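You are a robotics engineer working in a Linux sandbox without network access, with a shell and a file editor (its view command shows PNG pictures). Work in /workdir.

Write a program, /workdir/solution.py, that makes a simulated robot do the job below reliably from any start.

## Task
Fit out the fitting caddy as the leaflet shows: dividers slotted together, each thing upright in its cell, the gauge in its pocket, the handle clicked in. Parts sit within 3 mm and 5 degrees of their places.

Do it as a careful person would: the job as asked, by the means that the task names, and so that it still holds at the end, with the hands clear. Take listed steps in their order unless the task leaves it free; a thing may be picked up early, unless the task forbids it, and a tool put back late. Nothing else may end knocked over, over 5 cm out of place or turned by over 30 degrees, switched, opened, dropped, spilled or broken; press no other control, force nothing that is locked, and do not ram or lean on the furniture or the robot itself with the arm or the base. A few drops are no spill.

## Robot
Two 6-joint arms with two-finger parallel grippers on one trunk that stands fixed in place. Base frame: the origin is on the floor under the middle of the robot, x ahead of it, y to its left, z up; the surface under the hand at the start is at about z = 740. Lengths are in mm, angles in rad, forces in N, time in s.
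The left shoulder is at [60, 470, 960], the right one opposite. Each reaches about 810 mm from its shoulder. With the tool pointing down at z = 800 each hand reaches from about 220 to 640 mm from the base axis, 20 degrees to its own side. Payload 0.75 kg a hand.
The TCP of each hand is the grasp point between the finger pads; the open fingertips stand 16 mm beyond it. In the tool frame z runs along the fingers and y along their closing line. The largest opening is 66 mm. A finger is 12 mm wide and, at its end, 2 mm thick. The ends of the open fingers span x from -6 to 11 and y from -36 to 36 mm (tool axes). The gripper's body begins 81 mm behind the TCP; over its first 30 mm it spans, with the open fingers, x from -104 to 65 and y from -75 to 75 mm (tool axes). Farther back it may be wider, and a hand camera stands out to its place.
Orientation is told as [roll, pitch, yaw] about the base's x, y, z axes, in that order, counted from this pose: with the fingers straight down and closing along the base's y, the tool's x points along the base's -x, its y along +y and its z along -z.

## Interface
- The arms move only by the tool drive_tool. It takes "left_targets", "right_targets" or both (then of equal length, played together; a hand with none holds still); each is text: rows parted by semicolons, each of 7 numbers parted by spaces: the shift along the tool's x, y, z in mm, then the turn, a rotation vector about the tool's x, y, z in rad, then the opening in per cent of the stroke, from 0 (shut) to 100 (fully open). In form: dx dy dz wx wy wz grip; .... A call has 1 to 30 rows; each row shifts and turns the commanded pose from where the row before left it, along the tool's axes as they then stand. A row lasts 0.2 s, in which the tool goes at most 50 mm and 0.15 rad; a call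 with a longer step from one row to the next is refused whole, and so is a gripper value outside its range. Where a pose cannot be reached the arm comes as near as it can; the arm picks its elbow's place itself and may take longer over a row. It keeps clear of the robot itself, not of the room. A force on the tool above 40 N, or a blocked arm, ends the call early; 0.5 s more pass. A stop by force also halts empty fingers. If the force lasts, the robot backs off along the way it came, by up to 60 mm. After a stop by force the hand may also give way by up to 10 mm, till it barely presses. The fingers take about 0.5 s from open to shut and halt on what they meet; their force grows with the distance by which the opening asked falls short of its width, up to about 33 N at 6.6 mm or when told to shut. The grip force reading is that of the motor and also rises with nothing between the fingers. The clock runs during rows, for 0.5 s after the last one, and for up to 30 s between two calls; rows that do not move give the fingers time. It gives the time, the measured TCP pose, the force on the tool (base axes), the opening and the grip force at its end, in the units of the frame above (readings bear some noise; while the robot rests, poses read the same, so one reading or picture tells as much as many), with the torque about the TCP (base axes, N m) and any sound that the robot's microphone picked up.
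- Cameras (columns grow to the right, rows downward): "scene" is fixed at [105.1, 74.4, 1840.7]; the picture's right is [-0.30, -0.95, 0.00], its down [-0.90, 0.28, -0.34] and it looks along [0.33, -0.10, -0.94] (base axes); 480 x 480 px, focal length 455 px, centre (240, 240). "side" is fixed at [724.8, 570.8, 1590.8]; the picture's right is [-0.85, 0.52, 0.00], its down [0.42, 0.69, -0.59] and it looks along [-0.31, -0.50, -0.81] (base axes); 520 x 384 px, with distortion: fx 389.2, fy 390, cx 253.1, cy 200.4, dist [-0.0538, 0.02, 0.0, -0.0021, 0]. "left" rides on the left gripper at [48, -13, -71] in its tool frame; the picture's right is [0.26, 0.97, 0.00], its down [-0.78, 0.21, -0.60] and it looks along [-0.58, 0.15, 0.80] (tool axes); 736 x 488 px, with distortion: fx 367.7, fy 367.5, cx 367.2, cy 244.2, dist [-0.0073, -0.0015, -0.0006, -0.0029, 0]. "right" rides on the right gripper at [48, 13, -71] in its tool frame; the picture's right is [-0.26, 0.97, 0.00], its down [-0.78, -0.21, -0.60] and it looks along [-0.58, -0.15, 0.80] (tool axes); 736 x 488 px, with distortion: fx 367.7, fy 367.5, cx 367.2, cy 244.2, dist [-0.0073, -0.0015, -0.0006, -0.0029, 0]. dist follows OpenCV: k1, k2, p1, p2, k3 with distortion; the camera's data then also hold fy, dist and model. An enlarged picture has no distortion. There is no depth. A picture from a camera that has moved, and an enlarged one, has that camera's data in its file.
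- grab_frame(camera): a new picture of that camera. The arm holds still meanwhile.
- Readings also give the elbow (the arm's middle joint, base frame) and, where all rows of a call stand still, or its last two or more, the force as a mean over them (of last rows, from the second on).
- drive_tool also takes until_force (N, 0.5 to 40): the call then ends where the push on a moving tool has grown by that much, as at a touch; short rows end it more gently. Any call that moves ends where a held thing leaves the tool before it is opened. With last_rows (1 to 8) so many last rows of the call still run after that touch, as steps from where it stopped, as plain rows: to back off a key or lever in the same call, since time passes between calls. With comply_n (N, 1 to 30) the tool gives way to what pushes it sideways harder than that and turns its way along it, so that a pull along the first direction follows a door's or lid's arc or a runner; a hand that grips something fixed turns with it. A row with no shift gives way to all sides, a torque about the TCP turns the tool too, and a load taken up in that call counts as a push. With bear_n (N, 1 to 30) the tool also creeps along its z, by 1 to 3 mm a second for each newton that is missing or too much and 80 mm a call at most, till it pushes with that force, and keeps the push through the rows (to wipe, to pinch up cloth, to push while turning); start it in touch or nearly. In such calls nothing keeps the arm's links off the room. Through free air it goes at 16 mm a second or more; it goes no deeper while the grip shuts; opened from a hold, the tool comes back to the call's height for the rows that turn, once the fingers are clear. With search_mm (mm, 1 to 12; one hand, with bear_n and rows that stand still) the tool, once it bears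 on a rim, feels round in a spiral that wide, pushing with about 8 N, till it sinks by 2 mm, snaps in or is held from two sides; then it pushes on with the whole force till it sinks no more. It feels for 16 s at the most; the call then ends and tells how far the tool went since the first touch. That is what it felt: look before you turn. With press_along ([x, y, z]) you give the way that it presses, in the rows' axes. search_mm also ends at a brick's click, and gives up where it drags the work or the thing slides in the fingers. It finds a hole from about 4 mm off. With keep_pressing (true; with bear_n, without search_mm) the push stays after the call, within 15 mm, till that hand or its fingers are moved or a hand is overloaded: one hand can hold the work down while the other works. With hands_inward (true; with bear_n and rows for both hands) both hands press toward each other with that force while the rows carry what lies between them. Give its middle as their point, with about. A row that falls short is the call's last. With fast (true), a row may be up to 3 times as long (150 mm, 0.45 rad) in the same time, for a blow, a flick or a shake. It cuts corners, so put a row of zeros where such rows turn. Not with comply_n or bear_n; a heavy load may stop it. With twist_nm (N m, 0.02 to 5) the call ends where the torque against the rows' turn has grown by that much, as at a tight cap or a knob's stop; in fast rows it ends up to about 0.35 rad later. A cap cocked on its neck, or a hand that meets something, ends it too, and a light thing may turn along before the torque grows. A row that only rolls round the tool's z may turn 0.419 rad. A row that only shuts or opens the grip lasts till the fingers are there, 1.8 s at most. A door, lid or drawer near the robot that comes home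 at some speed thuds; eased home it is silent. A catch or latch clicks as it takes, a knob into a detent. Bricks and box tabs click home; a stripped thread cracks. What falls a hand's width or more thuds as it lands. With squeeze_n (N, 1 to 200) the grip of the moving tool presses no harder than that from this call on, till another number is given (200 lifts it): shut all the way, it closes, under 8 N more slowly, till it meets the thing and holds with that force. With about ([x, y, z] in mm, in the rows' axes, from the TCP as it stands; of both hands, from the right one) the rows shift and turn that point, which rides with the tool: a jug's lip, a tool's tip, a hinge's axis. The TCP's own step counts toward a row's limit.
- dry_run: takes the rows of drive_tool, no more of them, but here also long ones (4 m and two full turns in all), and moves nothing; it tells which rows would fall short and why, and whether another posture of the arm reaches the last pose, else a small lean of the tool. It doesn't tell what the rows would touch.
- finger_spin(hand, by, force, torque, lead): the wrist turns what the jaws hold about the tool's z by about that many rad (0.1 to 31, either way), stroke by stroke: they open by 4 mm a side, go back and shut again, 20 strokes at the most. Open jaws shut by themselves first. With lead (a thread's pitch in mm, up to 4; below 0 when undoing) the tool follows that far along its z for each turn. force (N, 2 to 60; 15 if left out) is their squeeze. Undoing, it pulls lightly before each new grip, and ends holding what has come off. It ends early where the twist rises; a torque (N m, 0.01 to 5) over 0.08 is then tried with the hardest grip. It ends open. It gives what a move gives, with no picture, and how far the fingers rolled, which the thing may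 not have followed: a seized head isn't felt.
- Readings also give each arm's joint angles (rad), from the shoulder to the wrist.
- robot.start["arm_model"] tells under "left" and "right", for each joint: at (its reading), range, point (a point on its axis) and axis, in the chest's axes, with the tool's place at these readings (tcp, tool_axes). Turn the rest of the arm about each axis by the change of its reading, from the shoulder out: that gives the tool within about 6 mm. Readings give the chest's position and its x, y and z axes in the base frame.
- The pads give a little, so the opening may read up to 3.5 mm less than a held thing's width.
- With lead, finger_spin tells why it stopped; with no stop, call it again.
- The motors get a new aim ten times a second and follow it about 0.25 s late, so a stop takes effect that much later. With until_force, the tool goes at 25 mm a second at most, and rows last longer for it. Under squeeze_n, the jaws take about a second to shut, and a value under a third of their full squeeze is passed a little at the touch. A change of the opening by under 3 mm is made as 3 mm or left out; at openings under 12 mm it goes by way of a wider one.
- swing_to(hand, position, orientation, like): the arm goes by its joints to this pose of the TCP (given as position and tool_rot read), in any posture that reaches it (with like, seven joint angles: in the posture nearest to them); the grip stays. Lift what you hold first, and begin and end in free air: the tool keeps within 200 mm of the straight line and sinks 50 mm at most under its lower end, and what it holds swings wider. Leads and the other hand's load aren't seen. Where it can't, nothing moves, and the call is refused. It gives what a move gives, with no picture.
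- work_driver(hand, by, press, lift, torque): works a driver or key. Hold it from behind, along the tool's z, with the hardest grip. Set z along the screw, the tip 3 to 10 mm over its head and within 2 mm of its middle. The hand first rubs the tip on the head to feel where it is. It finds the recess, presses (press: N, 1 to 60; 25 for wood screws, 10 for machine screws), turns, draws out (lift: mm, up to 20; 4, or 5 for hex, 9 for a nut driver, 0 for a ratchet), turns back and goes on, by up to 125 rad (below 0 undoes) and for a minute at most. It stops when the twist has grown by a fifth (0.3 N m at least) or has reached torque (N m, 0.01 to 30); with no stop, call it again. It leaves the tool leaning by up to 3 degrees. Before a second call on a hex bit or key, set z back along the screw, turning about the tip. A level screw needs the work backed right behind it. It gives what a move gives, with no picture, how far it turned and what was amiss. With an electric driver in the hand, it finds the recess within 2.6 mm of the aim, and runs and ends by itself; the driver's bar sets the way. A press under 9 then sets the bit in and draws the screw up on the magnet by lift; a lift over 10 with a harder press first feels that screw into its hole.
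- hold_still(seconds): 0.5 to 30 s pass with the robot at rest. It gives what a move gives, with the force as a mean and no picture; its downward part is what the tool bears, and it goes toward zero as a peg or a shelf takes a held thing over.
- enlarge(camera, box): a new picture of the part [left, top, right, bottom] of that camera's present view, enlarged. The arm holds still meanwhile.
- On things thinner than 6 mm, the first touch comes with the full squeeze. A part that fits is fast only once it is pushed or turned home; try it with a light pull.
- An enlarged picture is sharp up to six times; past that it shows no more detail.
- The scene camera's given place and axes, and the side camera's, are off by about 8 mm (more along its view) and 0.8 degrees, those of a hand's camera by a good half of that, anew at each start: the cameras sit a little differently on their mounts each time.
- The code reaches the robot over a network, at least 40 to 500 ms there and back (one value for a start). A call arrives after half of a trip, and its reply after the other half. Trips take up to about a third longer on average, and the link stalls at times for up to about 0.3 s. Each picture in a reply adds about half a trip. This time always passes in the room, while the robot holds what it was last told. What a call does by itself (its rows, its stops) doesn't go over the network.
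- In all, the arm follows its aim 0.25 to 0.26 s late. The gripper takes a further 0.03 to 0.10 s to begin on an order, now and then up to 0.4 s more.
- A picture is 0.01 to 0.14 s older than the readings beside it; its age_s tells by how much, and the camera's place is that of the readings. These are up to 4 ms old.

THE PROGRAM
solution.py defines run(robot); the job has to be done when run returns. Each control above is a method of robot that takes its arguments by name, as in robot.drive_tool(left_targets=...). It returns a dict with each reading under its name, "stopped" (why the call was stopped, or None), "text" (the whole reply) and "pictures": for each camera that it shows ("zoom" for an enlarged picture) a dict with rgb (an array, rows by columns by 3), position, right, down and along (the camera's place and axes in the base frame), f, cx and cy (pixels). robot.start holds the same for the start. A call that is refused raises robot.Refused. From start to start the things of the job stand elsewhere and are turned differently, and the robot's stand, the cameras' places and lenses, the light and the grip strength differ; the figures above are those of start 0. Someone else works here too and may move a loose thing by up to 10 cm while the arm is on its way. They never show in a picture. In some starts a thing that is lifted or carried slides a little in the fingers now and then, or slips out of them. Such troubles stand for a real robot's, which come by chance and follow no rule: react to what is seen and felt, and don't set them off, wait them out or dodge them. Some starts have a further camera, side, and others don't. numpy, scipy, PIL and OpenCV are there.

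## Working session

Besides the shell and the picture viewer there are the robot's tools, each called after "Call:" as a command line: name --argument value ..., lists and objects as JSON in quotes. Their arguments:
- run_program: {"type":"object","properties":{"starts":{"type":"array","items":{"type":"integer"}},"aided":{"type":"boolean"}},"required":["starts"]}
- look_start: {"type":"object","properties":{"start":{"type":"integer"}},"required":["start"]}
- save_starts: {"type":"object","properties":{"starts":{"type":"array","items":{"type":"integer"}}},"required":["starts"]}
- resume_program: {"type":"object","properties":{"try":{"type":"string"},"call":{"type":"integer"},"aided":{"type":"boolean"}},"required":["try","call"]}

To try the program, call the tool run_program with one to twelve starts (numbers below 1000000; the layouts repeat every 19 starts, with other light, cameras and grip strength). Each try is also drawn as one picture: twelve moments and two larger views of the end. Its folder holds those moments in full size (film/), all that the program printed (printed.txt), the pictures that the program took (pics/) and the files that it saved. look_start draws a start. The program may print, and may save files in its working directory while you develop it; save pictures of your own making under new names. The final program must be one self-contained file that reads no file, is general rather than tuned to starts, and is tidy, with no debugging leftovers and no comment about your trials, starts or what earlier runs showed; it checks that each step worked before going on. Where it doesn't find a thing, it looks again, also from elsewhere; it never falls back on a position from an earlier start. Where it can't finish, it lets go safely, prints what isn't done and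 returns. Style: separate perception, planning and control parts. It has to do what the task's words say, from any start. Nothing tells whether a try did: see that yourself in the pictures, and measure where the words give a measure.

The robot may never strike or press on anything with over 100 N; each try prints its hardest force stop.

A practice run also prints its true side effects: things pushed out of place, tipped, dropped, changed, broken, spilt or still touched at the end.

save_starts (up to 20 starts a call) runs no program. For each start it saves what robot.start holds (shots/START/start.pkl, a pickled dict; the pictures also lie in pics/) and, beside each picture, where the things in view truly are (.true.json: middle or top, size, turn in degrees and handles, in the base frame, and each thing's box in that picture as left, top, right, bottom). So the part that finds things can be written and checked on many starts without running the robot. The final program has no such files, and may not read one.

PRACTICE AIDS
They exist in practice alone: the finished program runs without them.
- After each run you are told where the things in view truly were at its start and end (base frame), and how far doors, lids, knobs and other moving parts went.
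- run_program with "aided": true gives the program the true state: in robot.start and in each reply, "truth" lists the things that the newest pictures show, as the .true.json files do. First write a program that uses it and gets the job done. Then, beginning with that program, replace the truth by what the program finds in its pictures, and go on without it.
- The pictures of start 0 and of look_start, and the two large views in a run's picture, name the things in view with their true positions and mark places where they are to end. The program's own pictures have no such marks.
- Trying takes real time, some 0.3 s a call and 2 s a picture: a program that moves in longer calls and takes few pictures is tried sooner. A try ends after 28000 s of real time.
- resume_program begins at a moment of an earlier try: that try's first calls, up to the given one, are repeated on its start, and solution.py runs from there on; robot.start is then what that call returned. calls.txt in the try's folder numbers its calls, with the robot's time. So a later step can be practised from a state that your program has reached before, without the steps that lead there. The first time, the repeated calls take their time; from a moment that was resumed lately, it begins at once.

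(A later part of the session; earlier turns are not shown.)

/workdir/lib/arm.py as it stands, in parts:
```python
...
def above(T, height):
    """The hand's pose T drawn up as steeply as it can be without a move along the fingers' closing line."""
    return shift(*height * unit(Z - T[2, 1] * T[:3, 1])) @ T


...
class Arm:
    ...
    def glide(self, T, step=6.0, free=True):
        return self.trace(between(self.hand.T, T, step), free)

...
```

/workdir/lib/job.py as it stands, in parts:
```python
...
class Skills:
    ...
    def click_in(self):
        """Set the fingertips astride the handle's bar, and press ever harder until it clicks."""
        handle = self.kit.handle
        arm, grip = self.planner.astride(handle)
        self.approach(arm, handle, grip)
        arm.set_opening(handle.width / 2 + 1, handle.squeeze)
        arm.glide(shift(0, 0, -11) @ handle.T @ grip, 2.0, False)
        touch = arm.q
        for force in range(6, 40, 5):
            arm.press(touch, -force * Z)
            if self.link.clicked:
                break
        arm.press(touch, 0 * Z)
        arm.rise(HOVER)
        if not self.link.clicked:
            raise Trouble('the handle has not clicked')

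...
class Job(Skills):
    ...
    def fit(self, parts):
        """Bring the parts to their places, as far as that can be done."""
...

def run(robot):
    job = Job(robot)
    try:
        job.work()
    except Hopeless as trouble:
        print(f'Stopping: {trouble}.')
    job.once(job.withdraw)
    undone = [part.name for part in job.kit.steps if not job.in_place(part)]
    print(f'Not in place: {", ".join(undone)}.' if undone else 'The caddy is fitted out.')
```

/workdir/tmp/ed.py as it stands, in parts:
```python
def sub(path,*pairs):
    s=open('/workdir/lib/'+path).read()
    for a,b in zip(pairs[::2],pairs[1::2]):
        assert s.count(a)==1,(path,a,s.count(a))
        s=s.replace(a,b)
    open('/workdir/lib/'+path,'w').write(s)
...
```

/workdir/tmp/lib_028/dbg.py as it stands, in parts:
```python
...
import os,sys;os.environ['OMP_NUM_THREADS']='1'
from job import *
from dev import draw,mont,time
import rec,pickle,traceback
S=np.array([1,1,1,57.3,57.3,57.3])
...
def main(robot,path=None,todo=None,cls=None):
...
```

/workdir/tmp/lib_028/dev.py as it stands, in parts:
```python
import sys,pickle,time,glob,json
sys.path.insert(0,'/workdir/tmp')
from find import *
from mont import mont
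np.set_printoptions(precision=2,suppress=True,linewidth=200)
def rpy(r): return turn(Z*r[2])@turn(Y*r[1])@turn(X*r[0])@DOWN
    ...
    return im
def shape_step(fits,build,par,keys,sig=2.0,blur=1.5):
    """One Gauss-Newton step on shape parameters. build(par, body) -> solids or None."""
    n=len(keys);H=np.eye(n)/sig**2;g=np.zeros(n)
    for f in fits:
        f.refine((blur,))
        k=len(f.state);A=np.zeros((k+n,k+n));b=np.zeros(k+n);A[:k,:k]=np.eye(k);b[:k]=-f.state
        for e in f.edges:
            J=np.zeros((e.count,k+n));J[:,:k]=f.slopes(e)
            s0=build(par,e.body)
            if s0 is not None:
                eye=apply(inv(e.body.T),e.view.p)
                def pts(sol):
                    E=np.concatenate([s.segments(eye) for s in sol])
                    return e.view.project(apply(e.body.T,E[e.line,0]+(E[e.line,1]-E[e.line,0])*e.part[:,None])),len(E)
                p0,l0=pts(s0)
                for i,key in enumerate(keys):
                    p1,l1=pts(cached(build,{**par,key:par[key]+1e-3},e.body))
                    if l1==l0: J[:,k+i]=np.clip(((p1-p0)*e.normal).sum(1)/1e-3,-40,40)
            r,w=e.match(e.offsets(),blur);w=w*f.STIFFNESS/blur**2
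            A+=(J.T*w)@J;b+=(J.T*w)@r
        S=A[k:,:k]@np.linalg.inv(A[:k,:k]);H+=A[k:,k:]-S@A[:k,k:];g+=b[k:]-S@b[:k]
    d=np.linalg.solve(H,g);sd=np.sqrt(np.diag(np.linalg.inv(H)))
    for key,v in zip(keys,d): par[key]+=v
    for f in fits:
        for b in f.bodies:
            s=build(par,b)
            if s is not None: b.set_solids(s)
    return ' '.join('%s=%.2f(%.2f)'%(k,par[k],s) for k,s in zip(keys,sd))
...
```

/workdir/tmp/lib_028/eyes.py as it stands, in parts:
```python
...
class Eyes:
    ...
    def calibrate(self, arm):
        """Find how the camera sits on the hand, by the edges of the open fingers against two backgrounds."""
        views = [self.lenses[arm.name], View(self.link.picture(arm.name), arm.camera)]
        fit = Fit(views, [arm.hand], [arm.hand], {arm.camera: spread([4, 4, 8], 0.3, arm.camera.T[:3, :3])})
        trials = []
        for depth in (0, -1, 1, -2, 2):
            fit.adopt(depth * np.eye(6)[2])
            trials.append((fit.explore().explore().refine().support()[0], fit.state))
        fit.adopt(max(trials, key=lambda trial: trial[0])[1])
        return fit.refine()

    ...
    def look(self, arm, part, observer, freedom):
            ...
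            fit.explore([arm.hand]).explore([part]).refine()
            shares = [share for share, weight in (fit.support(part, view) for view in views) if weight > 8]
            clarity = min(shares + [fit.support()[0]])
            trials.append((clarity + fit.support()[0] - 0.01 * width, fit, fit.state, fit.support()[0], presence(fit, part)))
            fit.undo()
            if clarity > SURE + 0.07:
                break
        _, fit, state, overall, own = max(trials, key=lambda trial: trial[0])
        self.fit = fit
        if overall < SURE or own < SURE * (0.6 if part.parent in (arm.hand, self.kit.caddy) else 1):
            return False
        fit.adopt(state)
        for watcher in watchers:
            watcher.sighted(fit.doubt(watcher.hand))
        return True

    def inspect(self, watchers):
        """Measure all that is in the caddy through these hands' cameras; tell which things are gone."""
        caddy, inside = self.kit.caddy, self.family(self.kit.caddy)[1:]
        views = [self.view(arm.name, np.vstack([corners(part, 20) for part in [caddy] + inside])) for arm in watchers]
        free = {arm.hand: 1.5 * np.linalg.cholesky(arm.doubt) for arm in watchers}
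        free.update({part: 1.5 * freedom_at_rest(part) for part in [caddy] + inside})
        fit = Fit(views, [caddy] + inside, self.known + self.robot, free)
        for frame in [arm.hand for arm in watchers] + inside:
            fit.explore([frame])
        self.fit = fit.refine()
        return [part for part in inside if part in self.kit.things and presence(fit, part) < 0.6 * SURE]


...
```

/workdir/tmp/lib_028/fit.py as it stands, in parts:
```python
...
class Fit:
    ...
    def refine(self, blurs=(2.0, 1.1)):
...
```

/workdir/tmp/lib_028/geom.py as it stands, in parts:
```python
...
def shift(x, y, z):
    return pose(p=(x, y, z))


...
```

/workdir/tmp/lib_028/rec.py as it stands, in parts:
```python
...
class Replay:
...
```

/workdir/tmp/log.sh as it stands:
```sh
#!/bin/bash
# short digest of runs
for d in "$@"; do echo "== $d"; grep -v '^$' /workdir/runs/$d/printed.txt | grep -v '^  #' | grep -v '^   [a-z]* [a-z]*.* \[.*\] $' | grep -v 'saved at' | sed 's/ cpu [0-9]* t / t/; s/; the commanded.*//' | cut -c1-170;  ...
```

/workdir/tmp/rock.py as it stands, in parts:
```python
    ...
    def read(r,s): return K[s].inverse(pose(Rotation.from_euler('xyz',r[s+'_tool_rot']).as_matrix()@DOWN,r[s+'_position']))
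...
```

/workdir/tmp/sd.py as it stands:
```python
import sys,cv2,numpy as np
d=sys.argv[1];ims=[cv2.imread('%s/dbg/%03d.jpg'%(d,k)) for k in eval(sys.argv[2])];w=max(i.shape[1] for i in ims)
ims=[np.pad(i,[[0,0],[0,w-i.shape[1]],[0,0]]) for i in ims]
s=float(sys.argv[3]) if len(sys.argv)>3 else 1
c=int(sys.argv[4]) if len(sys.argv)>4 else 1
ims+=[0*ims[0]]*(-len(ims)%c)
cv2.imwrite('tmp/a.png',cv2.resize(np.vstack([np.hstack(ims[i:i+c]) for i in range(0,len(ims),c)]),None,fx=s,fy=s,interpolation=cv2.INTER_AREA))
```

```bash
cd /workdir; cat > tmp/e1.py <<'E'
import sys;sys.path.insert(0,'/workdir/tmp')
from ed import *
sub('job.py','arm.glide(shift(0, 0, -11) @ handle.T @ grip, 2.0, False)','arm.glide(above(handle.T @ grip, -11), 2.0, False)')
E
python tmp/e1.py
cat > build.py <<'E'
"""Concatenate the library into a self-contained solution.py; with --dev [body of run] the logging is added."""
import re,sys
dev='--dev' in sys.argv
out=['"""Fits out the fitting caddy: dividers, things, gauge and handle, guided by the cameras."""\n']
for name in 'geom solids parts fit find kin arm eyes plan job'.split():
    s=open(f'/workdir/lib/{name}.py').read()
    s=re.sub(r'^from \w+ import \*\n','',s)
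    if not dev: s=s.replace('        self.fit = fit\n','').replace('self.fit = fit.refine()','fit.refine()')
    out.append(s.rstrip('\n')+'\n\n')
if dev:
    out.append(open('/workdir/lib/rec.py').read())
    d=open('/workdir/lib/dev.py').read();out.append(d[d.index('np.set_printoptions'):d.index('def shape_step')])
    s=open('/workdir/lib/dbg.py').read().replace('from job import *\n','').replace('from dev import draw,mont,time\n','').replace('import rec,','import ')
    out.append(re.sub(r'\brec\.(?=[A-Z]|pack)','',s))
    out.append('def run(robot):\n    main(robot)\n')
open('/workdir/solution.py','w').write(''.join(out).rstrip('\n')+'\n')
E
python build.py --dev; cd /tmp && OMP_NUM_THREADS=1 python -c "
import sys;sys.path.insert(0,'/workdir')
import solution as s,resource
s.main(s.Replay('/workdir/runs/028_start44/rec.pkl',40));print(resource.getrusage(0).ru_maxrss)" | grep -v '^$' | cut -c1-200; cd /workdir; OMP_NUM_THREADS=1 timeout 500 python tmp/mock.py "[6]" | tail -25; free -m
```

```text
  saved at call 15
long divider 1 left direct cost 1.2 lean 0 x -15 cpu 12 t 4
  #1 c19 appro1747 sup 0.46 all 0.44 [ -3.8   1.  -46.7   0.5   0.6  -0.9]
  #2 c23 appro1754 sup 0.60 all 0.49 [ 0.2  1.5  0.8  0.1 -0.3  0.3]
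  #3 c32 slot_1863 sup 0.64/0.58 all 0.62/0.61 gap 3.0 sl [-0.2 -0.1 -0.9 -0.4  0.3 -0.2] [ 1.1  2.3 72.   0.7 -2.6  0.3]
  #4 c40 slot_1875 sup 0.67/0.44 all 0.59/0.54 gap 3.0 sl [-0.3 -0.1 -0.8 -0.1  0.2 -0.1] [ 1.2  0.  38.6 -0.3 -2.7  0.2]
END until
{}
UNDONE ['long divider 1', 'long divider 2', 'short divider 1', 'short divider 2', 'short divider 3', 'black reel', 'blue reel', 'grey reel', 'white reel', 'red reel', 'purple reel', 'needle case', 'bu
304436
6 l0/1 l0/2 l12/1 l0/1 l0/1 r12/0 r12/1 r28/2 l28/2 r12/1 r21/2 r>0/4 l21/1 r>0/5 l21/2 r12/6 r>0/5 l21/2 r>0/5 l21/2 r>0/5 l21/2 I2 l-12/3 r46/5 Pl0 I2 rows 3457 ease -0.03 33s
               total        used        free      shared  buff/cache   available
Mem:            3984         349        2909          13         962        3635
Swap:              0           0           0
```

Call:
run_program --starts '[63,65,40,42,45,47,52,56]'

```text
start 63: the program ran to its end; ended at 1878 s after 907 calls; force stops 0; side effects: none; picture: runs/029_start63/film.png
truly, at the start (base frame, mm): fitting caddy middle [435.0, 82.0, 758.0], turned 90.0 degrees; long divider middle [501.0, 386.0, 760.0], turned -111.0 degrees; long divider middle [618.0, 340.0, 760.0], turned -111.0 degrees; short divider middle [462.0, 401.0, 760.0], turned -111.0 degrees; short divider middle [540.0, 371.0, 760.0], turned -111.0 degrees; short divider middle [579.0, 355.0, 760.0], turned -111.0 degrees; hem gauge middle [423.0, 416.0, 762.0], turned -111.0 degrees; thread reel middle [475.0, -342.0, 767.0], turned 22.0 degrees; thread reel middle [555.0, -387.0, 767.0], turned -30.0 degrees; thread reel middle [353.0, -170.0, 767.0], turned -40.0 degrees; thread reel middle [397.0, -103.0, 767.0], turned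 -117.0 degrees; thread reel middle [335.0, -399.0, 767.0], turned -91.0 degrees; thread reel middle [597.0, -224.0, 767.0], turned 85.0 degrees; needle case middle [504.0, -181.0, 768.0], turned 166.0 degrees; button pot middle [395.0, -234.0, 764.0], turned -98.0 degrees; pincushion middle [393.0, -364.0, 765.0], turned -95.0 degrees
truly, at the end (base frame, mm): fitting caddy middle [436.0, 82.0, 758.0], turned 90.0 degrees; long divider middle [457.0, 82.0, 760.0], turned 90.0 degrees; long divider middle [405.0, 82.0, 760.0], turned -90.0 degrees; short divider middle [432.0, 29.0, 760.0], turned -180.0 degrees; short divider middle [432.0, 81.0, 760.0], turned -180.0 degrees; short divider middle [431.0, 134.0, 760.0], turned -180.0 degrees; hem gauge middle [524.0, 83.0, 778.0], turned 90.0 degrees; thread reel middle [380.0, 5.0, 773.0], turned 70.0 degrees; thread reel middle [380.0, 56.0, 773.0], turned 16.0 degrees; thread reel middle [379.0, 108.0, 773.0], turned -67.0 degrees; thread reel middle [380.0, 159.0, 773.0], turned -131.0 degrees; thread reel middle [432.0, 5.0, 773.0], turned -102.0 degrees; thread reel middle [432.0, 57.0, 773.0], turned 101.0 degrees; needle case middle [431.0, 107.0, 775.0], turned -134.0 degrees; button pot middle [431.0, 160.0, 770.0], turned -51.0 degrees; pincushion middle [484.0, 4.0, 771.0], turned -20.0 degrees
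  0.   0.1] 
   long divider 2   0.45  140 [ 0.   1.2 -0.3  2.8  0.1  0.1] 
   short divider 1  0.48   53 [ 0.4 -0.2 -0.1  0.9  0.1  0.1] 
   short divider 2  0.45   51 [ 0.7 -0.5 -0.   0.2 -0.   0.1] 
   short divider 3  0.40   65 [-0.4 -0.2 -0.1  0.4  0.2 -0. ] 
   black reel       0.64  209 [ 1.2 -0.5  0.   0.   0.   0. ] 
   blue reel        0.55  197 [ 0.3 -0.6  0.   0.   0.   0. ] 
   grey reel        0.48  197 [ 0.6  0.2  0.   0.   0.  -0. ] 
   white reel       0.44  196 [1.3 0.6 0.  0.  0.  0. ] 
   red reel         0.59  155 [1.  0.5 0.  0.  0.  0. ] 
   purple reel      0.58  151 [ 0.8  0.3  0.   0.   0.  -0. ] 
   needle case      0.39   48 [ 0.3 -0.5  0.   0.   0.   0. ] 
   button pot       0.37  121 [0. 0. 0. 0. 0. 0.] 
   pincushion       0.62   83 [ 0.6  0.1  0.   0.   0.  -0. ] 
   yellow pot       0.55   56 [ 0.3 -1.2  0.   0.   0.  -0. ] 
   chalk box        0.49   43 [ 0.6 -1.   0.   0.   0.   0.5] 
   pin pot          0.48  112 [-0. -0.  0.  0.  0.  0.] 
   gauge            0.82   78 [-1.   0.3 -0.6  0.7 -0.2  0. ] 
   handle           0.62  227 [ 0.1 -0.2 -0.1 -0.3 -0.2  0.1] 
  saved at call 905
  saved at call 907
{'swing_to': (3, 4), 'grab_frame': (182, 183), 'enlarge': (165, 187), 'drive_tool': (557, 1481)}
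UNDONE [] calls 907 t 1877 real 2093 cpu 196

start 65: the program ran to its end; ended at 1271 s after 734 calls; force stops 0; side effects: none; picture: runs/029_start65/film.png
truly, at the start (base frame, mm): fitting caddy middle [444.0, -15.0, 758.0], turned -91.0 degrees; long divider middle [398.0, 247.0, 760.0], turned -69.0 degrees; long divider middle [516.0, 292.0, 760.0], turned -69.0 degrees; short divider middle [359.0, 232.0, 760.0], turned -69.0 degrees; short divider middle [437.0, 262.0, 760.0], turned -69.0 degrees; short divider middle [477.0, 277.0, 760.0], turned -69.0 degrees; hem gauge middle [320.0, 217.0, 762.0], turned -69.0 degrees; thread reel middle [433.0, -417.0, 767.0], turned -46.0 degrees; thread reel middle [469.0, -302.0, 767.0], turned -161.0 degrees; thread reel middle [620.0, -556.0, 767.0], turned -93.0 degrees; thread reel middle [593.0, -458.0, 767.0], turned 97.0 degrees; thread reel middle [337.0, -216.0, 767.0], turned -83.0 degrees; thread reel middle [442.0, -209.0, 767.0], turned -179.0 degrees; needle case middle [634.0, -220.0, 768.0], turned -38.0 degrees; button pot middle [670.0, -468.0, 764.0], turned 108.0 degrees; pincushion middle [564.0, -384.0, 765.0], turned -76.0 degrees
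truly, at the end (base frame, mm): fitting caddy middle [444.0, -15.0, 758.0], turned -91.0 degrees; long divider middle [423.0, -15.0, 760.0], turned -91.0 degrees; long divider middle [475.0, -15.0, 760.0], turned -91.0 degrees; short divider middle [450.0, 37.0, 760.0], turned -1.0 degrees; short divider middle [450.0, -15.0, 760.0], turned -1.0 degrees; short divider middle [449.0, -67.0, 760.0], turned -1.0 degrees; hem gauge middle [357.0, -15.0, 778.0], turned -91.0 degrees; thread reel middle [501.0, 63.0, 773.0], turned -107.0 degrees; thread reel middle [502.0, 11.0, 773.0], turned -101.0 degrees; thread reel middle [501.0, -41.0, 773.0], turned -34.0 degrees; thread reel middle [501.0, -92.0, 773.0], turned 142.0 degrees; thread reel middle [450.0, 63.0, 773.0], turned -9.0 degrees; thread reel middle [449.0, 12.0, 773.0], turned -165.0 degrees; needle case middle [450.0, -40.0, 775.0], turned -7.0 degrees; button pot middle [449.0, -92.0, 770.0], turned 151.0 degrees; pincushion middle [399.0, 65.0, 771.0], turned -35.0 degrees
0.2 -0.3 -0.2 -0.4  0.7] [-1.2 -0.8  5.   0.4 -1.2 -0.5]
  #126 c670 slot_1885 sup 0.55/0.57 all 0.48/0.61 gap 1.9 sl [ 0.1 -0.1 -0.5 -0.3 -0.3  0.9] [ 0.7  0.2  0.4  0.1 -0.1 -0.6]
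  #127 c674 slot_1888 sup 0.42/0.49 all 0.50/0.61 [ 0.6  0.1 -0.3 -0.6 -0.1 -0.2]
  saved at call 674
handle right direct cost 3.8 lean 40 x 0 cpu 144 t 1221
  #128 c679 appro1747 sup 0.84 all 0.63 [-23.7  -1.5 -38.8   0.2  -0.5  -0.2]
  #129 c683 appro1754 sup 0.66 all 0.54 [-0.7  0.5 -0.6  0.  -0.  -0. ]
   STOP 685 stopped in row 11 (right hand): the held thing left the tool; the commanded pose is now the measured one
Trying again: the right arm was stopped: stopped in row 11 (right hand): the held thing left the tool; the commanded pose is now the measured one.
REVIEW c687
   found handle [662. -19. 740.] tilt 0 moved ?
  saved at call 698
Trying again: the handle is out of reach.
REVIEW c698
  saved at call 707
Trying again: the handle is out of reach.
REVIEW c707
  saved at call 716
Trying again: the handle is out of reach.
REVIEW c716
  saved at call 725
Trying again: the handle is out of reach.
REVIEW c725
  saved at call 734
END too many tries
{'swing_to': (4, 4), 'grab_frame': (139, 126), 'enlarge': (164, 128), 'drive_tool': (427, 1069)}
UNDONE ['handle'] calls 734 t 1258 real 1523 cpu 151

start 40: the program ran to its end; ended at 1394 s after 800 calls; force stops 0; side effects: none; picture: runs/029_start40/film.png
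truly, at the start (base frame, mm): fitting caddy middle [412.0, 59.0, 758.0], turned -79.0 degrees; long divider middle [428.0, 351.0, 760.0], turned -93.0 degrees; long divider middle [554.0, 343.0, 760.0], turned -93.0 degrees; short divider middle [386.0, 353.0, 760.0], turned -93.0 degrees; short divider middle [470.0, 348.0, 760.0], turned -93.0 degrees; short divider middle [512.0, 346.0, 760.0], turned -93.0 degrees; hem gauge middle [344.0, 356.0, 762.0], turned -93.0 degrees; thread reel middle [630.0, -432.0, 767.0], turned -121.0 degrees; thread reel middle [615.0, -120.0, 767.0], turned 39.0 degrees; thread reel middle [623.0, -311.0, 767.0], turned -133.0 degrees; thread reel middle [502.0, -134.0, 767.0], turned 121.0 degrees; thread reel middle [453.0, -288.0, 767.0], turned 143.0 degrees; thread reel middle [427.0, -405.0, 767.0], turned -30.0 degrees; needle case middle [335.0, -417.0, 768.0], turned -84.0 degrees; button pot middle [540.0, -237.0, 764.0], turned -27.0 degrees; pincushion middle [399.0, -161.0, 765.0], turned 91.0 degrees
truly, at the end (base frame, mm): fitting caddy middle [412.0, 59.0, 758.0], turned -79.0 degrees; long divider middle [391.0, 55.0, 760.0], turned -79.0 degrees; long divider middle [442.0, 65.0, 760.0], turned -79.0 degrees; short divider middle [407.0, 111.0, 760.0], turned 11.0 degrees; short divider middle [416.0, 59.0, 760.0], turned 11.0 degrees; short divider middle [426.0, 9.0, 760.0], turned 11.0 degrees; hem gauge middle [325.0, 43.0, 778.0], turned -79.0 degrees; thread reel middle [453.0, 146.0, 773.0], turned -19.0 degrees; thread reel middle [463.0, 97.0, 773.0], turned 66.0 degrees; thread reel middle [472.0, 44.0, 773.0], turned -91.0 degrees; thread reel middle [482.0, -6.0, 773.0], turned 133.0 degrees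; thread reel middle [402.0, 138.0, 773.0], turned 79.0 degrees; thread reel middle [411.0, 86.0, 773.0], turned -66.0 degrees; needle case middle [422.0, 35.0, 775.0], turned -84.0 degrees; button pot middle [431.0, -17.0, 770.0], turned -1.0 degrees; pincushion middle [352.0, 127.0, 771.0], turned 42.0 degrees
ng divider 2   0.47   56 [-0.2  0.   0.1  0.1  0.4  0.1] 
   short divider 1  0.44   90 [-0.3 -0.2  0.7 -0.2 -0.1  0. ] 
   short divider 2  0.43   80 [-0.5 -0.5  0.7 -0.6  0.  -0. ] 
   short divider 3  0.39   99 [-0.4  0.2  0.4 -0.7  0.1  0.1] 
   black reel       0.57  151 [-0.6  0.   0.   0.   0.   0. ] 
   blue reel        0.52  124 [ 1.5  0.8  0.   0.   0.  -0. ] 
   grey reel        0.46  112 [0.1 0.3 0.  0.  0.  0. ] 
   white reel       0.42  156 [ 0.5  0.3  0.   0.   0.  -0. ] 
   red reel         0.62  229 [ 1.1  0.5  0.   0.   0.  -0. ] 
   purple reel      0.56  222 [0.6 0.8 0.  0.  0.  0. ] 
   needle case      0.38   69 [-0.  -0.6  0.   0.   0.   0. ] 
   button pot       0.49  157 [-0.2 -0.   0.   0.   0.   0. ] 
   pincushion       0.53  151 [ 0.3 -0.5  0.   0.   0.  -0. ] 
   yellow pot       0.47   99 [ 0.6  0.6  0.   0.   0.  -0. ] 
   chalk box        0.43   82 [-0.5  0.3  0.   0.   0.  -0.3] 
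   pin pot          0.50  182 [-0.2  0.6  0.   0.   0.  -0. ] 
   gauge            0.65  128 [ 0.2 -0.8 -0.1 -0.6  0.3  0.2] 
   handle           0.67  318 [-0.1  0.4 -0.1  0.5  0.2  0.1] 
  saved at call 798
  saved at call 800
{'swing_to': (3, 3), 'grab_frame': (156, 130), 'enlarge': (156, 119), 'drive_tool': (485, 1177)}
UNDONE [] calls 800 t 1394 real 1650 cpu 177

start 42: the program ran to its end; ended at 1943 s after 965 calls; force stops 0; side effects: none; picture: runs/029_start42/film.png
truly, at the start (base frame, mm): fitting caddy middle [363.0, 118.0, 758.0], turned 105.0 degrees; long divider middle [394.0, 444.0, 760.0], turned -101.0 degrees; long divider middle [518.0, 421.0, 760.0], turned -101.0 degrees; short divider middle [353.0, 452.0, 760.0], turned -101.0 degrees; short divider middle [435.0, 436.0, 760.0], turned -101.0 degrees; short divider middle [476.0, 429.0, 760.0], turned -101.0 degrees; hem gauge middle [311.0, 459.0, 762.0], turned -101.0 degrees; thread reel middle [414.0, -75.0, 767.0], turned 28.0 degrees; thread reel middle [383.0, -152.0, 767.0], turned -58.0 degrees; thread reel middle [559.0, -116.0, 767.0], turned 137.0 degrees; thread reel middle [575.0, -346.0, 767.0], turned 99.0 degrees; thread reel middle [285.0, -141.0, 767.0], turned 25.0 degrees; thread reel middle [500.0, -328.0, 767.0], turned -9.0 degrees; needle case middle [430.0, -288.0, 768.0], turned -119.0 degrees; button pot middle [649.0, -345.0, 764.0], turned -51.0 degrees; pincushion middle [613.0, -202.0, 765.0], turned -90.0 degrees
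truly, at the end (base frame, mm): fitting caddy middle [365.0, 119.0, 758.0], turned 105.0 degrees; long divider middle [386.0, 125.0, 760.0], turned 105.0 degrees; long divider middle [335.0, 111.0, 760.0], turned 105.0 degrees; short divider middle [375.0, 67.0, 760.0], turned -165.0 degrees; short divider middle [361.0, 117.0, 760.0], turned -165.0 degrees; short divider middle [347.0, 167.0, 760.0], turned -165.0 degrees; hem gauge middle [450.0, 143.0, 778.0], turned 105.0 degrees; thread reel middle [332.0, 30.0, 773.0], turned 28.0 degrees; thread reel middle [317.0, 79.0, 773.0], turned -28.0 degrees; thread reel middle [303.0, 130.0, 773.0], turned 168.0 degrees; thread reel middle [290.0, 180.0, 773.0], turned 129.0 degrees; thread reel middle [381.0, 44.0, 773.0], turned 11.0 degrees; thread reel middle [368.0, 93.0, 773.0], turned 6.0 degrees; needle case middle [355.0, 142.0, 775.0], turned -25.0 degrees; button pot middle [340.0, 192.0, 770.0], turned 84.0 degrees; pincushion middle [431.0, 56.0, 771.0], turned -16.0 degrees
   0.46  105 [-0.2  0.7 -0.5  1.   0.   0.1] 
   short divider 1  0.44  100 [ 0.3 -0.4  0.4 -0.6 -0.1 -0.1] 
   short divider 2  0.42   68 [ 0.5 -0.5  0.5 -0.2 -0.2 -0. ] 
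   short divider 3  0.44   82 [ 0.3 -0.3  0.4  0.  -0.1 -0. ] 
   black reel       0.66  231 [ 1.4  0.3  0.   0.   0.  -0. ] 
   blue reel        0.61  240 [ 0.1  0.   0.   0.   0.  -0. ] 
   grey reel        0.51  249 [ 0.6  0.9  0.   0.   0.  -0. ] 
   white reel       0.37  241 [ 1.1  0.3  0.   0.   0.  -0. ] 
   red reel         0.65  179 [ 1.   1.4  0.   0.   0.  -0. ] 
   purple reel      0.64  180 [ 0.6  0.2  0.   0.   0.  -0. ] 
   needle case      0.37   71 [ 1.2 -0.1  0.   0.   0.   0. ] 
   button pot       0.47  193 [ 0.4 -0.4  0.   0.   0.   0. ] 
   pincushion       0.62   75 [ 0.1 -0.6  0.   0.   0.   0. ] 
   yellow pot       0.57   47 [ 1.6  0.1  0.   0.   0.  -0. ] 
   chalk box        0.45   40 [ 1.  -0.6  0.   0.   0.  -0.1] 
   pin pot          0.46  115 [ 0.8 -0.5  0.   0.   0.   0. ] 
   gauge            0.77   98 [-0.6 -0.  -0.6  0.7 -0.1 -0.1] 
   handle           0.65  306 [ 0.  -0.8 -0.2 -0.3  0.   0. ] 
  saved at call 963
  saved at call 965
{'swing_to': (2, 3), 'grab_frame': (195, 215), 'enlarge': (177, 215), 'drive_tool': (591, 1536)}
UNDONE [] calls 965 t 1943 real 2216 cpu 204

start 45: the program ran to its end; ended at 1540 s after 859 calls; force stops 0; side effects: none; picture: runs/029_start45/film.png
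truly, at the start (base frame, mm): fitting caddy middle [415.0, 133.0, 758.0], turned -93.0 degrees; long divider middle [493.0, 432.0, 760.0], turned -107.0 degrees; long divider middle [614.0, 396.0, 760.0], turned -107.0 degrees; short divider middle [453.0, 445.0, 760.0], turned -107.0 degrees; short divider middle [533.0, 420.0, 760.0], turned -107.0 degrees; short divider middle [573.0, 408.0, 760.0], turned -107.0 degrees; hem gauge middle [413.0, 457.0, 762.0], turned -107.0 degrees; thread reel middle [250.0, -406.0, 767.0], turned -100.0 degrees; thread reel middle [453.0, -91.0, 767.0], turned -160.0 degrees; thread reel middle [318.0, -169.0, 767.0], turned -144.0 degrees; thread reel middle [400.0, -430.0, 767.0], turned 69.0 degrees; thread reel middle [273.0, -96.0, 767.0], turned -98.0 degrees; thread reel middle [597.0, -346.0, 767.0], turned -172.0 degrees; needle case middle [525.0, -217.0, 768.0], turned -35.0 degrees; button pot middle [513.0, -80.0, 764.0], turned -8.0 degrees; pincushion middle [406.0, -317.0, 765.0], turned -111.0 degrees
truly, at the end (base frame, mm): fitting caddy middle [414.0, 133.0, 758.0], turned -94.0 degrees; long divider middle [394.0, 134.0, 760.0], turned 86.0 degrees; long divider middle [445.0, 131.0, 760.0], turned 86.0 degrees; short divider middle [423.0, 185.0, 760.0], turned 176.0 degrees; short divider middle [419.0, 132.0, 760.0], turned 176.0 degrees; short divider middle [416.0, 80.0, 760.0], turned 176.0 degrees; hem gauge middle [326.0, 139.0, 778.0], turned 86.0 degrees; thread reel middle [476.0, 208.0, 773.0], turned -14.0 degrees; thread reel middle [473.0, 155.0, 773.0], turned -73.0 degrees; thread reel middle [470.0, 103.0, 773.0], turned -148.0 degrees; thread reel middle [467.0, 53.0, 773.0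], turned 35.0 degrees; thread reel middle [425.0, 210.0, 773.0], turned -57.0 degrees; thread reel middle [421.0, 158.0, 773.0], turned -85.0 degrees; needle case middle [418.0, 107.0, 774.0], turned -45.0 degrees; button pot middle [415.0, 55.0, 770.0], turned -13.0 degrees; pincushion middle [373.0, 213.0, 771.0], turned -69.0 degrees
-0.2] 
   long divider 2   0.62   67 [-0.3  0.2  0.5  0.9  0.5  0.1] 
   short divider 1  0.42  103 [ 0.2  0.1  0.5  0.2 -0.  -0.3] 
   short divider 2  0.50   58 [ 0.2 -0.3  0.2  0.4 -0.1  0. ] 
   short divider 3  0.44   71 [ 0.3 -0.2  0.2  0.6 -0.1  0. ] 
   black reel       0.61  131 [-0.1  0.3  0.   0.   0.  -0. ] 
   blue reel        0.61  104 [-0.5 -0.5  0.   0.   0.  -0. ] 
   grey reel        0.55  117 [0.6 0.5 0.  0.  0.  0. ] 
   white reel       0.42  139 [1.3 0.6 0.  0.  0.  0. ] 
   red reel         0.61  219 [0.6 0.1 0.  0.  0.  0. ] 
   purple reel      0.56  206 [ 0.8 -0.1  0.   0.   0.   0. ] 
   needle case      0.32   72 [ 0.5 -0.2  0.   0.   0.   0. ] 
   button pot       0.44  192 [-0.2 -0.7  0.   0.   0.  -0. ] 
   pincushion       0.48  139 [1.  0.1 0.  0.  0.  0. ] 
   yellow pot       0.52  101 [ 1.5 -0.5  0.   0.   0.   0. ] 
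   chalk box        0.37   67 [ 0.5 -1.3  0.   0.   0.   0.2] 
   pin pot          0.53  209 [-0.1  0.3  0.   0.   0.   0. ] 
   gauge            0.59  105 [-0.9 -0.3 -0.4 -0.2  0.1  0.1] 
   handle           0.65  273 [ 0.1 -0.1 -0.2  0.2  0.1  0. ] 
  saved at call 857
  saved at call 859
{'swing_to': (3, 3), 'grab_frame': (167, 152), 'enlarge': (160, 151), 'drive_tool': (529, 1263)}
UNDONE [] calls 859 t 1540 real 1810 cpu 199

start 47: the program ran to its end; ended at 1966 s after 952 calls; force stops 0; side effects: none; picture: runs/029_start47/film.png
truly, at the start (base frame, mm): fitting caddy middle [417.0, 117.0, 758.0], turned -91.0 degrees; long divider middle [434.0, 404.0, 760.0], turned -80.0 degrees; long divider middle [558.0, 426.0, 760.0], turned -80.0 degrees; short divider middle [393.0, 397.0, 760.0], turned -80.0 degrees; short divider middle [475.0, 412.0, 760.0], turned -80.0 degrees; short divider middle [517.0, 419.0, 760.0], turned -80.0 degrees; hem gauge middle [351.0, 390.0, 762.0], turned -80.0 degrees; thread reel middle [442.0, -236.0, 767.0], turned 150.0 degrees; thread reel middle [286.0, -289.0, 767.0], turned 59.0 degrees; thread reel middle [464.0, -317.0, 767.0], turned -176.0 degrees; thread reel middle [390.0, -417.0, 767.0], turned -134.0 degrees; thread reel middle [513.0, -223.0, 767.0], turned -86.0 degrees; thread reel middle [583.0, -354.0, 767.0], turned -4.0 degrees; needle case middle [439.0, -143.0, 768.0], turned -100.0 degrees; button pot middle [598.0, -88.0, 764.0], turned -100.0 degrees; pincushion middle [600.0, -271.0, 765.0], turned -176.0 degrees
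truly, at the end (base frame, mm): fitting caddy middle [417.0, 117.0, 758.0], turned -91.0 degrees; long divider middle [396.0, 118.0, 760.0], turned -91.0 degrees; long divider middle [448.0, 117.0, 760.0], turned -91.0 degrees; short divider middle [423.0, 169.0, 760.0], turned -1.0 degrees; short divider middle [422.0, 117.0, 760.0], turned -1.0 degrees; short divider middle [421.0, 65.0, 760.0], turned -1.0 degrees; hem gauge middle [329.0, 119.0, 778.0], turned -91.0 degrees; thread reel middle [476.0, 194.0, 773.0], turned -152.0 degrees; thread reel middle [422.0, 144.0, 773.0], turned 102.0 degrees; thread reel middle [472.0, 40.0, 773.0], turned -177.0 degrees; thread reel middle [474.0, 91.0, 773.0], turned 166.0 degrees; thread reel middle [423.0, 194.0, 773.0], turned -27.0 degrees; thread reel middle [475.0, 142.0, 773.0], turned 25.0 degrees; needle case middle [422.0, 90.0, 775.0], turned -98.0 degrees; button pot middle [421.0, 39.0, 770.0], turned -86.0 degrees; pincushion middle [370.0, 197.0, 771.0], turned -132.0 degrees
ider 2   0.38   43 [ 0.1  0.   0.2  0.7  0.1 -0. ] 
   short divider 1  0.36   72 [-0.1 -0.1  0.2  0.5  0.   0. ] 
   short divider 2  0.41   51 [ 0.2 -0.3  0.3  0.1 -0.1  0. ] 
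   short divider 3  0.38   38 [-0.3 -0.6  0.2 -0.1 -0.1  0. ] 
   black reel       0.50  106 [ 0.8  0.6  0.   0.   0.  -0. ] 
   blue reel        0.44  111 [ 0.6  0.2  0.   0.   0.  -0. ] 
   grey reel        0.37  120 [ 1.1 -0.   0.   0.   0.  -0. ] 
   white reel       0.48  130 [1.1 0.7 0.  0.  0.  0. ] 
   red reel         0.52  194 [ 0.  -0.6  0.   0.   0.  -0. ] 
   purple reel      0.38  184 [-1.1  0.   0.   0.   0.   0. ] 
   needle case      0.25   62 [-0.7 -0.3  0.   0.   0.   0. ] 
   button pot       0.39  149 [ 0.4 -0.6  0.   0.   0.  -0. ] 
   pincushion       0.36  114 [-1.2 -0.2  0.   0.   0.   0. ] 
   yellow pot       0.27   86 [-0.4  0.2  0.   0.   0.  -0. ] 
   chalk box        0.31   63 [ 0.2  0.5  0.   0.   0.  -0.2] 
   pin pot          0.44  188 [-0.4  0.1  0.   0.   0.  -0. ] 
   gauge            0.32   96 [-0.6  0.4 -0.2  0.5  0.1  0.2] 
   handle           0.57  239 [ 0.3  0.2 -0.5  0.5  0.2  0.1] 
  saved at call 950
  saved at call 952
{'swing_to': (2, 3), 'grab_frame': (194, 177), 'enlarge': (175, 164), 'drive_tool': (581, 1509)}
UNDONE [] calls 952 t 1966 real 2273 cpu 371

start 52: the program ran to its end; ended at 1637 s after 823 calls; force stops 0; side effects: none; picture: runs/029_start52/film.png
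truly, at the start (base frame, mm): fitting caddy middle [466.0, 63.0, 758.0], turned -88.0 degrees; long divider middle [520.0, 329.0, 760.0], turned -93.0 degrees; long divider middle [646.0, 322.0, 760.0], turned -93.0 degrees; short divider middle [478.0, 331.0, 760.0], turned -93.0 degrees; short divider middle [562.0, 327.0, 760.0], turned -93.0 degrees; short divider middle [604.0, 324.0, 760.0], turned -93.0 degrees; hem gauge middle [436.0, 334.0, 762.0], turned -93.0 degrees; thread reel middle [313.0, -431.0, 767.0], turned 96.0 degrees; thread reel middle [307.0, -327.0, 767.0], turned 38.0 degrees; thread reel middle [382.0, -305.0, 767.0], turned 137.0 degrees; thread reel middle [445.0, -221.0, 767.0], turned -164.0 degrees; thread reel middle [431.0, -121.0, 767.0], turned -17.0 degrees; thread reel middle [593.0, -179.0, 767.0], turned -154.0 degrees; needle case middle [625.0, -317.0, 768.0], turned 73.0 degrees; button pot middle [561.0, -416.0, 764.0], turned -32.0 degrees; pincushion middle [558.0, -322.0, 765.0], turned -18.0 degrees
truly, at the end (base frame, mm): fitting caddy middle [466.0, 62.0, 758.0], turned -88.0 degrees; long divider middle [445.0, 62.0, 760.0], turned -88.0 degrees; long divider middle [497.0, 63.0, 760.0], turned -88.0 degrees; short divider middle [469.0, 114.0, 760.0], turned 2.0 degrees; short divider middle [471.0, 62.0, 760.0], turned 2.0 degrees; short divider middle [473.0, 10.0, 760.0], turned 2.0 degrees; hem gauge middle [378.0, 60.0, 778.0], turned -88.0 degrees; thread reel middle [520.0, 143.0, 773.0], turned 173.0 degrees; thread reel middle [521.0, 90.0, 773.0], turned 70.0 degrees; thread reel middle [524.0, 39.0, 773.0], turned -115.0 degrees; thread reel middle [526.0, -13.0, 773.0], turned -132.0 degrees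; thread reel middle [469.0, 141.0, 773.0], turned 90.0 degrees; thread reel middle [471.0, 89.0, 773.0], turned -146.0 degrees; needle case middle [472.0, 38.0, 775.0], turned 107.0 degrees; button pot middle [474.0, -16.0, 770.0], turned 15.0 degrees; pincushion middle [418.0, 138.0, 771.0], turned 31.0 degrees

   long divider 2   0.44   45 [ 0.2  0.5 -0.1  0.8 -0.1  0. ] 
   short divider 1  0.48   76 [-0.2  0.2  0.4  0.7 -0.1 -0.1] 
   short divider 2  0.52   52 [-0.3 -0.2  0.4  0.1 -0.1 -0.1] 
   short divider 3  0.45   46 [ 0.6 -0.6  0.5  0.2 -0.1 -0. ] 
   black reel       0.59   96 [-0.6  0.6  0.   0.   0.  -0. ] 
   blue reel        0.57   89 [-0.6 -0.9  0.   0.   0.   0. ] 
   grey reel        0.52  125 [1.2 0.4 0.  0.  0.  0. ] 
   white reel       0.35  126 [ 0.4  0.3  0.   0.   0.  -0. ] 
   red reel         0.57  198 [ 0.5  0.5  0.   0.   0.  -0. ] 
   purple reel      0.54  185 [ 1.   0.4  0.   0.   0.  -0. ] 
   needle case      0.30   59 [ 0.6  2.1  0.   0.   0.  -0. ] 
   button pot       0.43  144 [-0.3 -0.9  0.   0.   0.  -0. ] 
   pincushion       0.45  114 [ 0.4  0.5  0.   0.   0.  -0. ] 
   yellow pot       0.45   85 [ 0.4 -0.2  0.   0.   0.  -0. ] 
   chalk box        0.45   64 [0.3 0.3 0.  0.  0.  0.3] 
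   pin pot          0.48  181 [0.  0.1 0.  0.  0.  0. ] 
   gauge            0.63  139 [-0.6  0.2  0.4  1.1 -0.1 -0.1] 
   handle           0.63  255 [ 0.1 -0.7 -0.3 -0.3  0.1  0.1] 
  saved at call 821
  saved at call 823
{'swing_to': (2, 3), 'grab_frame': (162, 159), 'enlarge': (139, 144), 'drive_tool': (520, 1356)}
UNDONE [] calls 823 t 1637 real 1869 cpu 167

start 56: the program ran to its end; ended at 1563 s after 876 calls; force stops 0; side effects: none; picture: runs/029_start56/film.png
truly, at the start (base frame, mm): fitting caddy middle [383.0, 141.0, 758.0], turned -92.0 degrees; long divider middle [534.0, 384.0, 760.0], turned -105.0 degrees; long divider middle [656.0, 351.0, 760.0], turned -105.0 degrees; short divider middle [493.0, 395.0, 760.0], turned -105.0 degrees; short divider middle [574.0, 373.0, 760.0], turned -105.0 degrees; short divider middle [615.0, 362.0, 760.0], turned -105.0 degrees; hem gauge middle [453.0, 406.0, 762.0], turned -105.0 degrees; thread reel middle [405.0, -352.0, 767.0], turned -29.0 degrees; thread reel middle [290.0, -38.0, 767.0], turned -10.0 degrees; thread reel middle [610.0, -123.0, 767.0], turned -92.0 degrees; thread reel middle [556.0, -119.0, 767.0], turned -101.0 degrees; thread reel middle [508.0, -319.0, 767.0], turned -88.0 degrees; thread reel middle [533.0, -397.0, 767.0], turned -107.0 degrees; needle case middle [412.0, -76.0, 768.0], turned -149.0 degrees; button pot middle [526.0, -231.0, 764.0], turned 7.0 degrees; pincushion middle [277.0, -343.0, 765.0], turned 130.0 degrees
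truly, at the end (base frame, mm): fitting caddy middle [383.0, 141.0, 758.0], turned -93.0 degrees; long divider middle [362.0, 142.0, 760.0], turned 87.0 degrees; long divider middle [414.0, 139.0, 760.0], turned 87.0 degrees; short divider middle [390.0, 192.0, 760.0], turned 177.0 degrees; short divider middle [388.0, 140.0, 760.0], turned 177.0 degrees; short divider middle [385.0, 88.0, 760.0], turned 177.0 degrees; hem gauge middle [295.0, 145.0, 778.0], turned 88.0 degrees; thread reel middle [443.0, 216.0, 773.0], turned -1.0 degrees; thread reel middle [440.0, 164.0, 773.0], turned 2.0 degrees; thread reel middle [438.0, 111.0, 773.0], turned -49.0 degrees; thread reel middle [437.0, 61.0, 773.0], turned -74.0 degrees; thread reel middle [391.0, 219.0, 773.0], turned -17.0 degrees; thread reel middle [388.0, 167.0, 773.0], turned -51.0 degrees; needle case middle [388.0, 115.0, 775.0], turned -167.0 degrees; button pot middle [383.0, 62.0, 770.0], turned 19.0 degrees; pincushion middle [340.0, 221.0, 771.0], turned 172.0 degrees

   long divider 2   0.54   55 [-0.   0.5  0.2  0.5  0.5  0.1] 
   short divider 1  0.43   97 [-0.1 -0.2  0.4  0.  -0.   0. ] 
   short divider 2  0.45   64 [ 0.  -0.5  0.3 -0.  -0.2  0. ] 
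   short divider 3  0.45   62 [ 0.  -0.5  0.3 -0.  -0.1 -0. ] 
   black reel       0.57  128 [ 0.2  0.3  0.   0.   0.  -0. ] 
   blue reel        0.61  108 [-0.2 -0.3  0.   0.   0.   0. ] 
   grey reel        0.54  118 [-1.2 -0.6  0.   0.   0.   0. ] 
   white reel       0.41  141 [1. 0. 0. 0. 0. 0.] 
   red reel         0.59  212 [-0.3  0.6  0.   0.   0.  -0. ] 
   purple reel      0.53  203 [-0.8  0.1  0.   0.   0.  -0. ] 
   needle case      0.36   70 [0.1 1.2 0.  0.  0.  0. ] 
   button pot       0.44  179 [-1.6 -0.3  0.   0.   0.  -0. ] 
   pincushion       0.50  139 [-0.5  0.7  0.   0.   0.  -0. ] 
   yellow pot       0.47   98 [ 0.3 -0.4  0.   0.   0.   0. ] 
   chalk box        0.42   66 [-0.6 -0.3  0.   0.   0.   0.6] 
   pin pot          0.54  205 [-0.2  1.3  0.   0.   0.   0. ] 
   gauge            0.60  102 [-0.7 -0.3 -0.4 -0.2  0.1  0.1] 
   handle           0.64  263 [ 0.2 -0.3 -0.2  0.   0.1 -0.2] 
  saved at call 874
  saved at call 876
{'swing_to': (2, 3), 'grab_frame': (176, 142), 'enlarge': (149, 116), 'drive_tool': (549, 1328)}
UNDONE [] calls 876 t 1563 real 1812 cpu 179
```

```bash
cd /workdir
bash tmp/log.sh 029_start63 029_start40 029_start42 029_start45 029_start47 029_start52 029_start56 | grep -v "direct cost\|HANDOVER"
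```

```text
== 029_start63
   STOP 497 stopped in row 7 (left hand): the held thing left the tool
Trying again: the left arm was stopped: stopped in row 7 (left hand): the held thing left the tool
REVIEW c499
   found button pot [331. -90. 740.] tilt 0 moved ?
INSPECT #156 c808  caddy 0.49
   press -6.0 force [-2.   2.4 11. ] moved [ 0.1 -0.2 -0.2  0.  -0.1 -0.1] gap 11.1 None
   press -11.0 force [-6.   5.7 15.6] moved [-0.1  0.  -1.1  0.2  0.1 -0.1] gap 11.1 snap
   press 0.0 force [ 0.  -0.3 -1.2] moved [-0.1 -0.2 -1.   0.2  0.1 -0.1] gap 11.1 None
INSPECT #178 c905  caddy 0.51
{'swing_to': (3, 4), 'grab_frame': (182, 183), 'enlarge': (165, 187), 'drive_tool': (557, 1481)}
UNDONE [] calls 907 t 1877 real 2093 cpu 196
== 029_start40
Trying again: the black reel is not where it should be.
REVIEW c208
   found black reel [ 699. -406.  740.] tilt 0 moved 69
INSPECT #124 c665  caddy 0.53
   STOP 717 stopped in row 9 (left hand): the held thing left the tool
Trying again: the left arm was stopped: stopped in row 9 (left hand): the held thing left the tool
REVIEW c719
   missing handle
SEEK handle
REVIEW c731
   missing handle
   press -6.0 force [-3.5  4.9 10. ] moved [-0.9 -0.3 -1.1 -0.1  0.2 -0.1] gap 11.0 None
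   press -11.0 force [-4.5  5.6 14. ] moved [-1.4  0.3 -2.  -0.   0.3 -0.1] gap 11.0 snap
   press 0.0 force [ 2.6 -3.5 -1.2] moved [-1.3  0.  -1.1 -0.   0.3 -0.1] gap 10.8 None
INSPECT #148 c798  caddy 0.54
{'swing_to': (3, 3), 'grab_frame': (156, 130), 'enlarge': (156, 119), 'drive_tool': (485, 1177)}
UNDONE [] calls 800 t 1394 real 1650 cpu 177
== 029_start42
Trying again: the needle case is not where it should be.
REVIEW c500
   found needle case [ 254. -109.  740.] tilt 0 moved 80
INSPECT #172 c875  caddy 0.52
   press -6.0 force [ 6.6 -5.6 13.6] moved [ 0.2 -0.1 -0.5  0.2 -0.2  0. ] gap 10.8 None
   press -11.0 force [ 3.6 -5.  18.3] moved [ 0.2  0.2 -1.5  0.2 -0.1 -0.1] gap 10.8 snap
   press 0.0 force [ 1.7 -0.8 -1.7] moved [ 0.2  0.3 -1.2  0.1 -0.2 -0.1] gap 11.2 None
INSPECT #191 c963  caddy 0.53
{'swing_to': (2, 3), 'grab_frame': (195, 215), 'enlarge': (177, 215), 'drive_tool': (591, 1536)}
UNDONE [] calls 965 t 1943 real 2216 cpu 204
== 029_start45
Trying again: the needle case is not where it should be.
REVIEW c462
   found needle case [ 538. -155.  740.] tilt 0 moved 65
   STOP 553 stopped in row 6 (right hand): the held thing left the tool
Trying again: the right arm was stopped: stopped in row 6 (right hand): the held thing left the tool
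REVIEW c555
   found pincushion [ 402. -319.  740.] tilt 0 moved ?
INSPECT #143 c767  caddy 0.51
   press -6.0 force [ 4.3 -3.5 13.1] moved [-0.2 -0.  -0.3  0.1  0.1 -0. ] gap 11.1 None
   press -11.0 force [ 4.9 -5.2 17.4] moved [-0.5  0.1 -1.4  0.2  0.2 -0. ] gap 11.1 snap
   press 0.0 force [-0.7  0.3 -2.1] moved [-0.7 -0.  -1.   0.2  0.2 -0. ] gap 11.3 None
INSPECT #162 c857  caddy 0.50
{'swing_to': (3, 3), 'grab_frame': (167, 152), 'enlarge': (160, 151), 'drive_tool': (529, 1263)}
UNDONE [] calls 859 t 1540 real 1810 cpu 199
== 029_start47
SEEK purple reel
REVIEW c15
   missing purple reel
   missing chalk box
SEEK chalk box
REVIEW c26
   missing chalk box
INSPECT #158 c856  caddy 0.41
   press -6.0 force [-3.9  3.5 10.2] moved [-0.7  0.2 -0.7  0.3 -0.2 -0.1] gap 11.2 None
   press -11.0 force [ 3.1 -3.1 19.1] moved [-0.6  0.4 -1.2  0.5 -0.3 -0.3] gap 11.2 None
   press -16.0 force [ 7.  -7.6 25.2] moved [-1.   0.3 -2.2  0.8 -0.5 -0.4] gap 11.2 snap
   press 0.0 force [-6.   6.4 -1.7] moved [-1.1  0.  -1.   0.1  0.1 -0. ] gap 11.2 None
INSPECT #179 c950  caddy 0.41
{'swing_to': (2, 3), 'grab_frame': (194, 177), 'enlarge': (175, 164), 'drive_tool': (581, 1509)}
UNDONE [] calls 952 t 1966 real 2273 cpu 371
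== 029_start52
SLIDE RACK -25.0
INSPECT #138 c726  caddy 0.54
   press -6.0 force [ 7.7 -6.6 12.6] moved [-0.5  0.1 -1.   0.4 -0.1  0. ] gap 11.1 None
   press -11.0 force [ 5.1 -5.9 15.7] moved [-1.7  0.2 -2.6  1.  -0.5 -0.8] gap 11.7 snap
   press 0.0 force [10.1 -8.1  1.5] moved [-0.2 -1.8 -0.  -0.1 -0.2  0. ] gap 11.1 None
INSPECT #159 c821  caddy 0.53
{'swing_to': (2, 3), 'grab_frame': (162, 159), 'enlarge': (139, 144), 'drive_tool': (520, 1356)}
UNDONE [] calls 823 t 1637 real 1869 cpu 167
== 029_start56
SLIDE RACK -45.0
INSPECT #148 c758  caddy 0.50
SLIDE RACK 41.241786561507
   press -6.0 force [-0.1 -2.  10.2] moved [ 0.1  0.1 -0.3 -0.1  0.1 -0.1] gap 10.9 None
   press -11.0 force [ 5.2 -5.4 17.6] moved [-0.1 -0.  -1.5 -0.   0.2  0.1] gap 11.2 snap
   press 0.0 force [-1.8  2.1 -3.6] moved [ 0.1  0.1 -1.1 -0.1  0.1  0. ] gap 10.9 None
INSPECT #173 c874  caddy 0.50
{'swing_to': (2, 3), 'grab_frame': (176, 142), 'enlarge': (149, 116), 'drive_tool': (549, 1328)}
UNDONE [] calls 876 t 1563 real 1812 cpu 179
```

```bash
cd /workdir; ls runs/029_start47/pics | head -24; cat tmp/mont.py; python - <<'E'
import cv2,numpy as np,glob
f=sorted(glob.glob('runs/029_start47/pics/*.png'))
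print([x.split('/')[-1] for x in f[:22]], f[-3:])
E
python tmp/sd.py runs/029_start47 "[179]" 1.0 1
```

```text
000_left.json
000_left.png
000_right.json
000_right.png
000_scene.json
000_scene.png
000_side.json
000_side.png
002_left.json
002_left.png
004_right.json
004_right.png
006_scene.json
006_scene.png
007_zoom.json
007_zoom.png
008_zoom.json
008_zoom.png
009_zoom.json
009_zoom.png
010_zoom.json
010_zoom.png
011_zoom.json
011_zoom.png
import sys,cv2,numpy as np
def mont(files,out,cols,scale=1.0,labels=None):
    ims=[]
    for i,f in enumerate(files):
        im=cv2.imread(f) if isinstance(f,str) else f
        if im is None: continue
        im=cv2.resize(im,None,fx=scale,fy=scale,interpolation=cv2.INTER_CUBIC if scale>1 else cv2.INTER_AREA)
        if labels: cv2.putText(im,str(labels[i]),(5,22),0,0.7,(0,0,255),2)
        ims.append(im)
    h=max(i.shape[0] for i in ims); w=max(i.shape[1] for i in ims)
    rows=(len(ims)+cols-1)//cols
    M=np.zeros((rows*h,cols*w,3),np.uint8)
    for k,im in enumerate(ims):
        M[k//cols*h:k//cols*h+im.shape[0],k%cols*w:k%cols*w+im.shape[1]]=im
    cv2.imwrite(out,M)
if __name__=='__main__':
    mont(sys.argv[4:],sys.argv[1],int(sys.argv[2]),float(sys.argv[3]),labels=[str(i) for i in range(len(sys.argv)-4)])
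['000_left.png', '000_right.png', '000_scene.png', '000_side.png', '002_left.png', '004_right.png', '006_scene.png', '007_zoom.png', '008_zoom.png', '009_zoom.png', '010_zoom.png', '011_zoom.png', '012_zoom.png', '013_zoom.png', '014_zoom.png', '015_left.png', '017_right.png', '018_scene.png', '019_zoom.png', '020_zoom.png', '021_zoom.png', '022_zoom.png'] ['runs/029_start47/pics/982_zoom.png', 'runs/029_start47/pics/984_left.png', 'runs/029_start47/pics/990_left.png']
```

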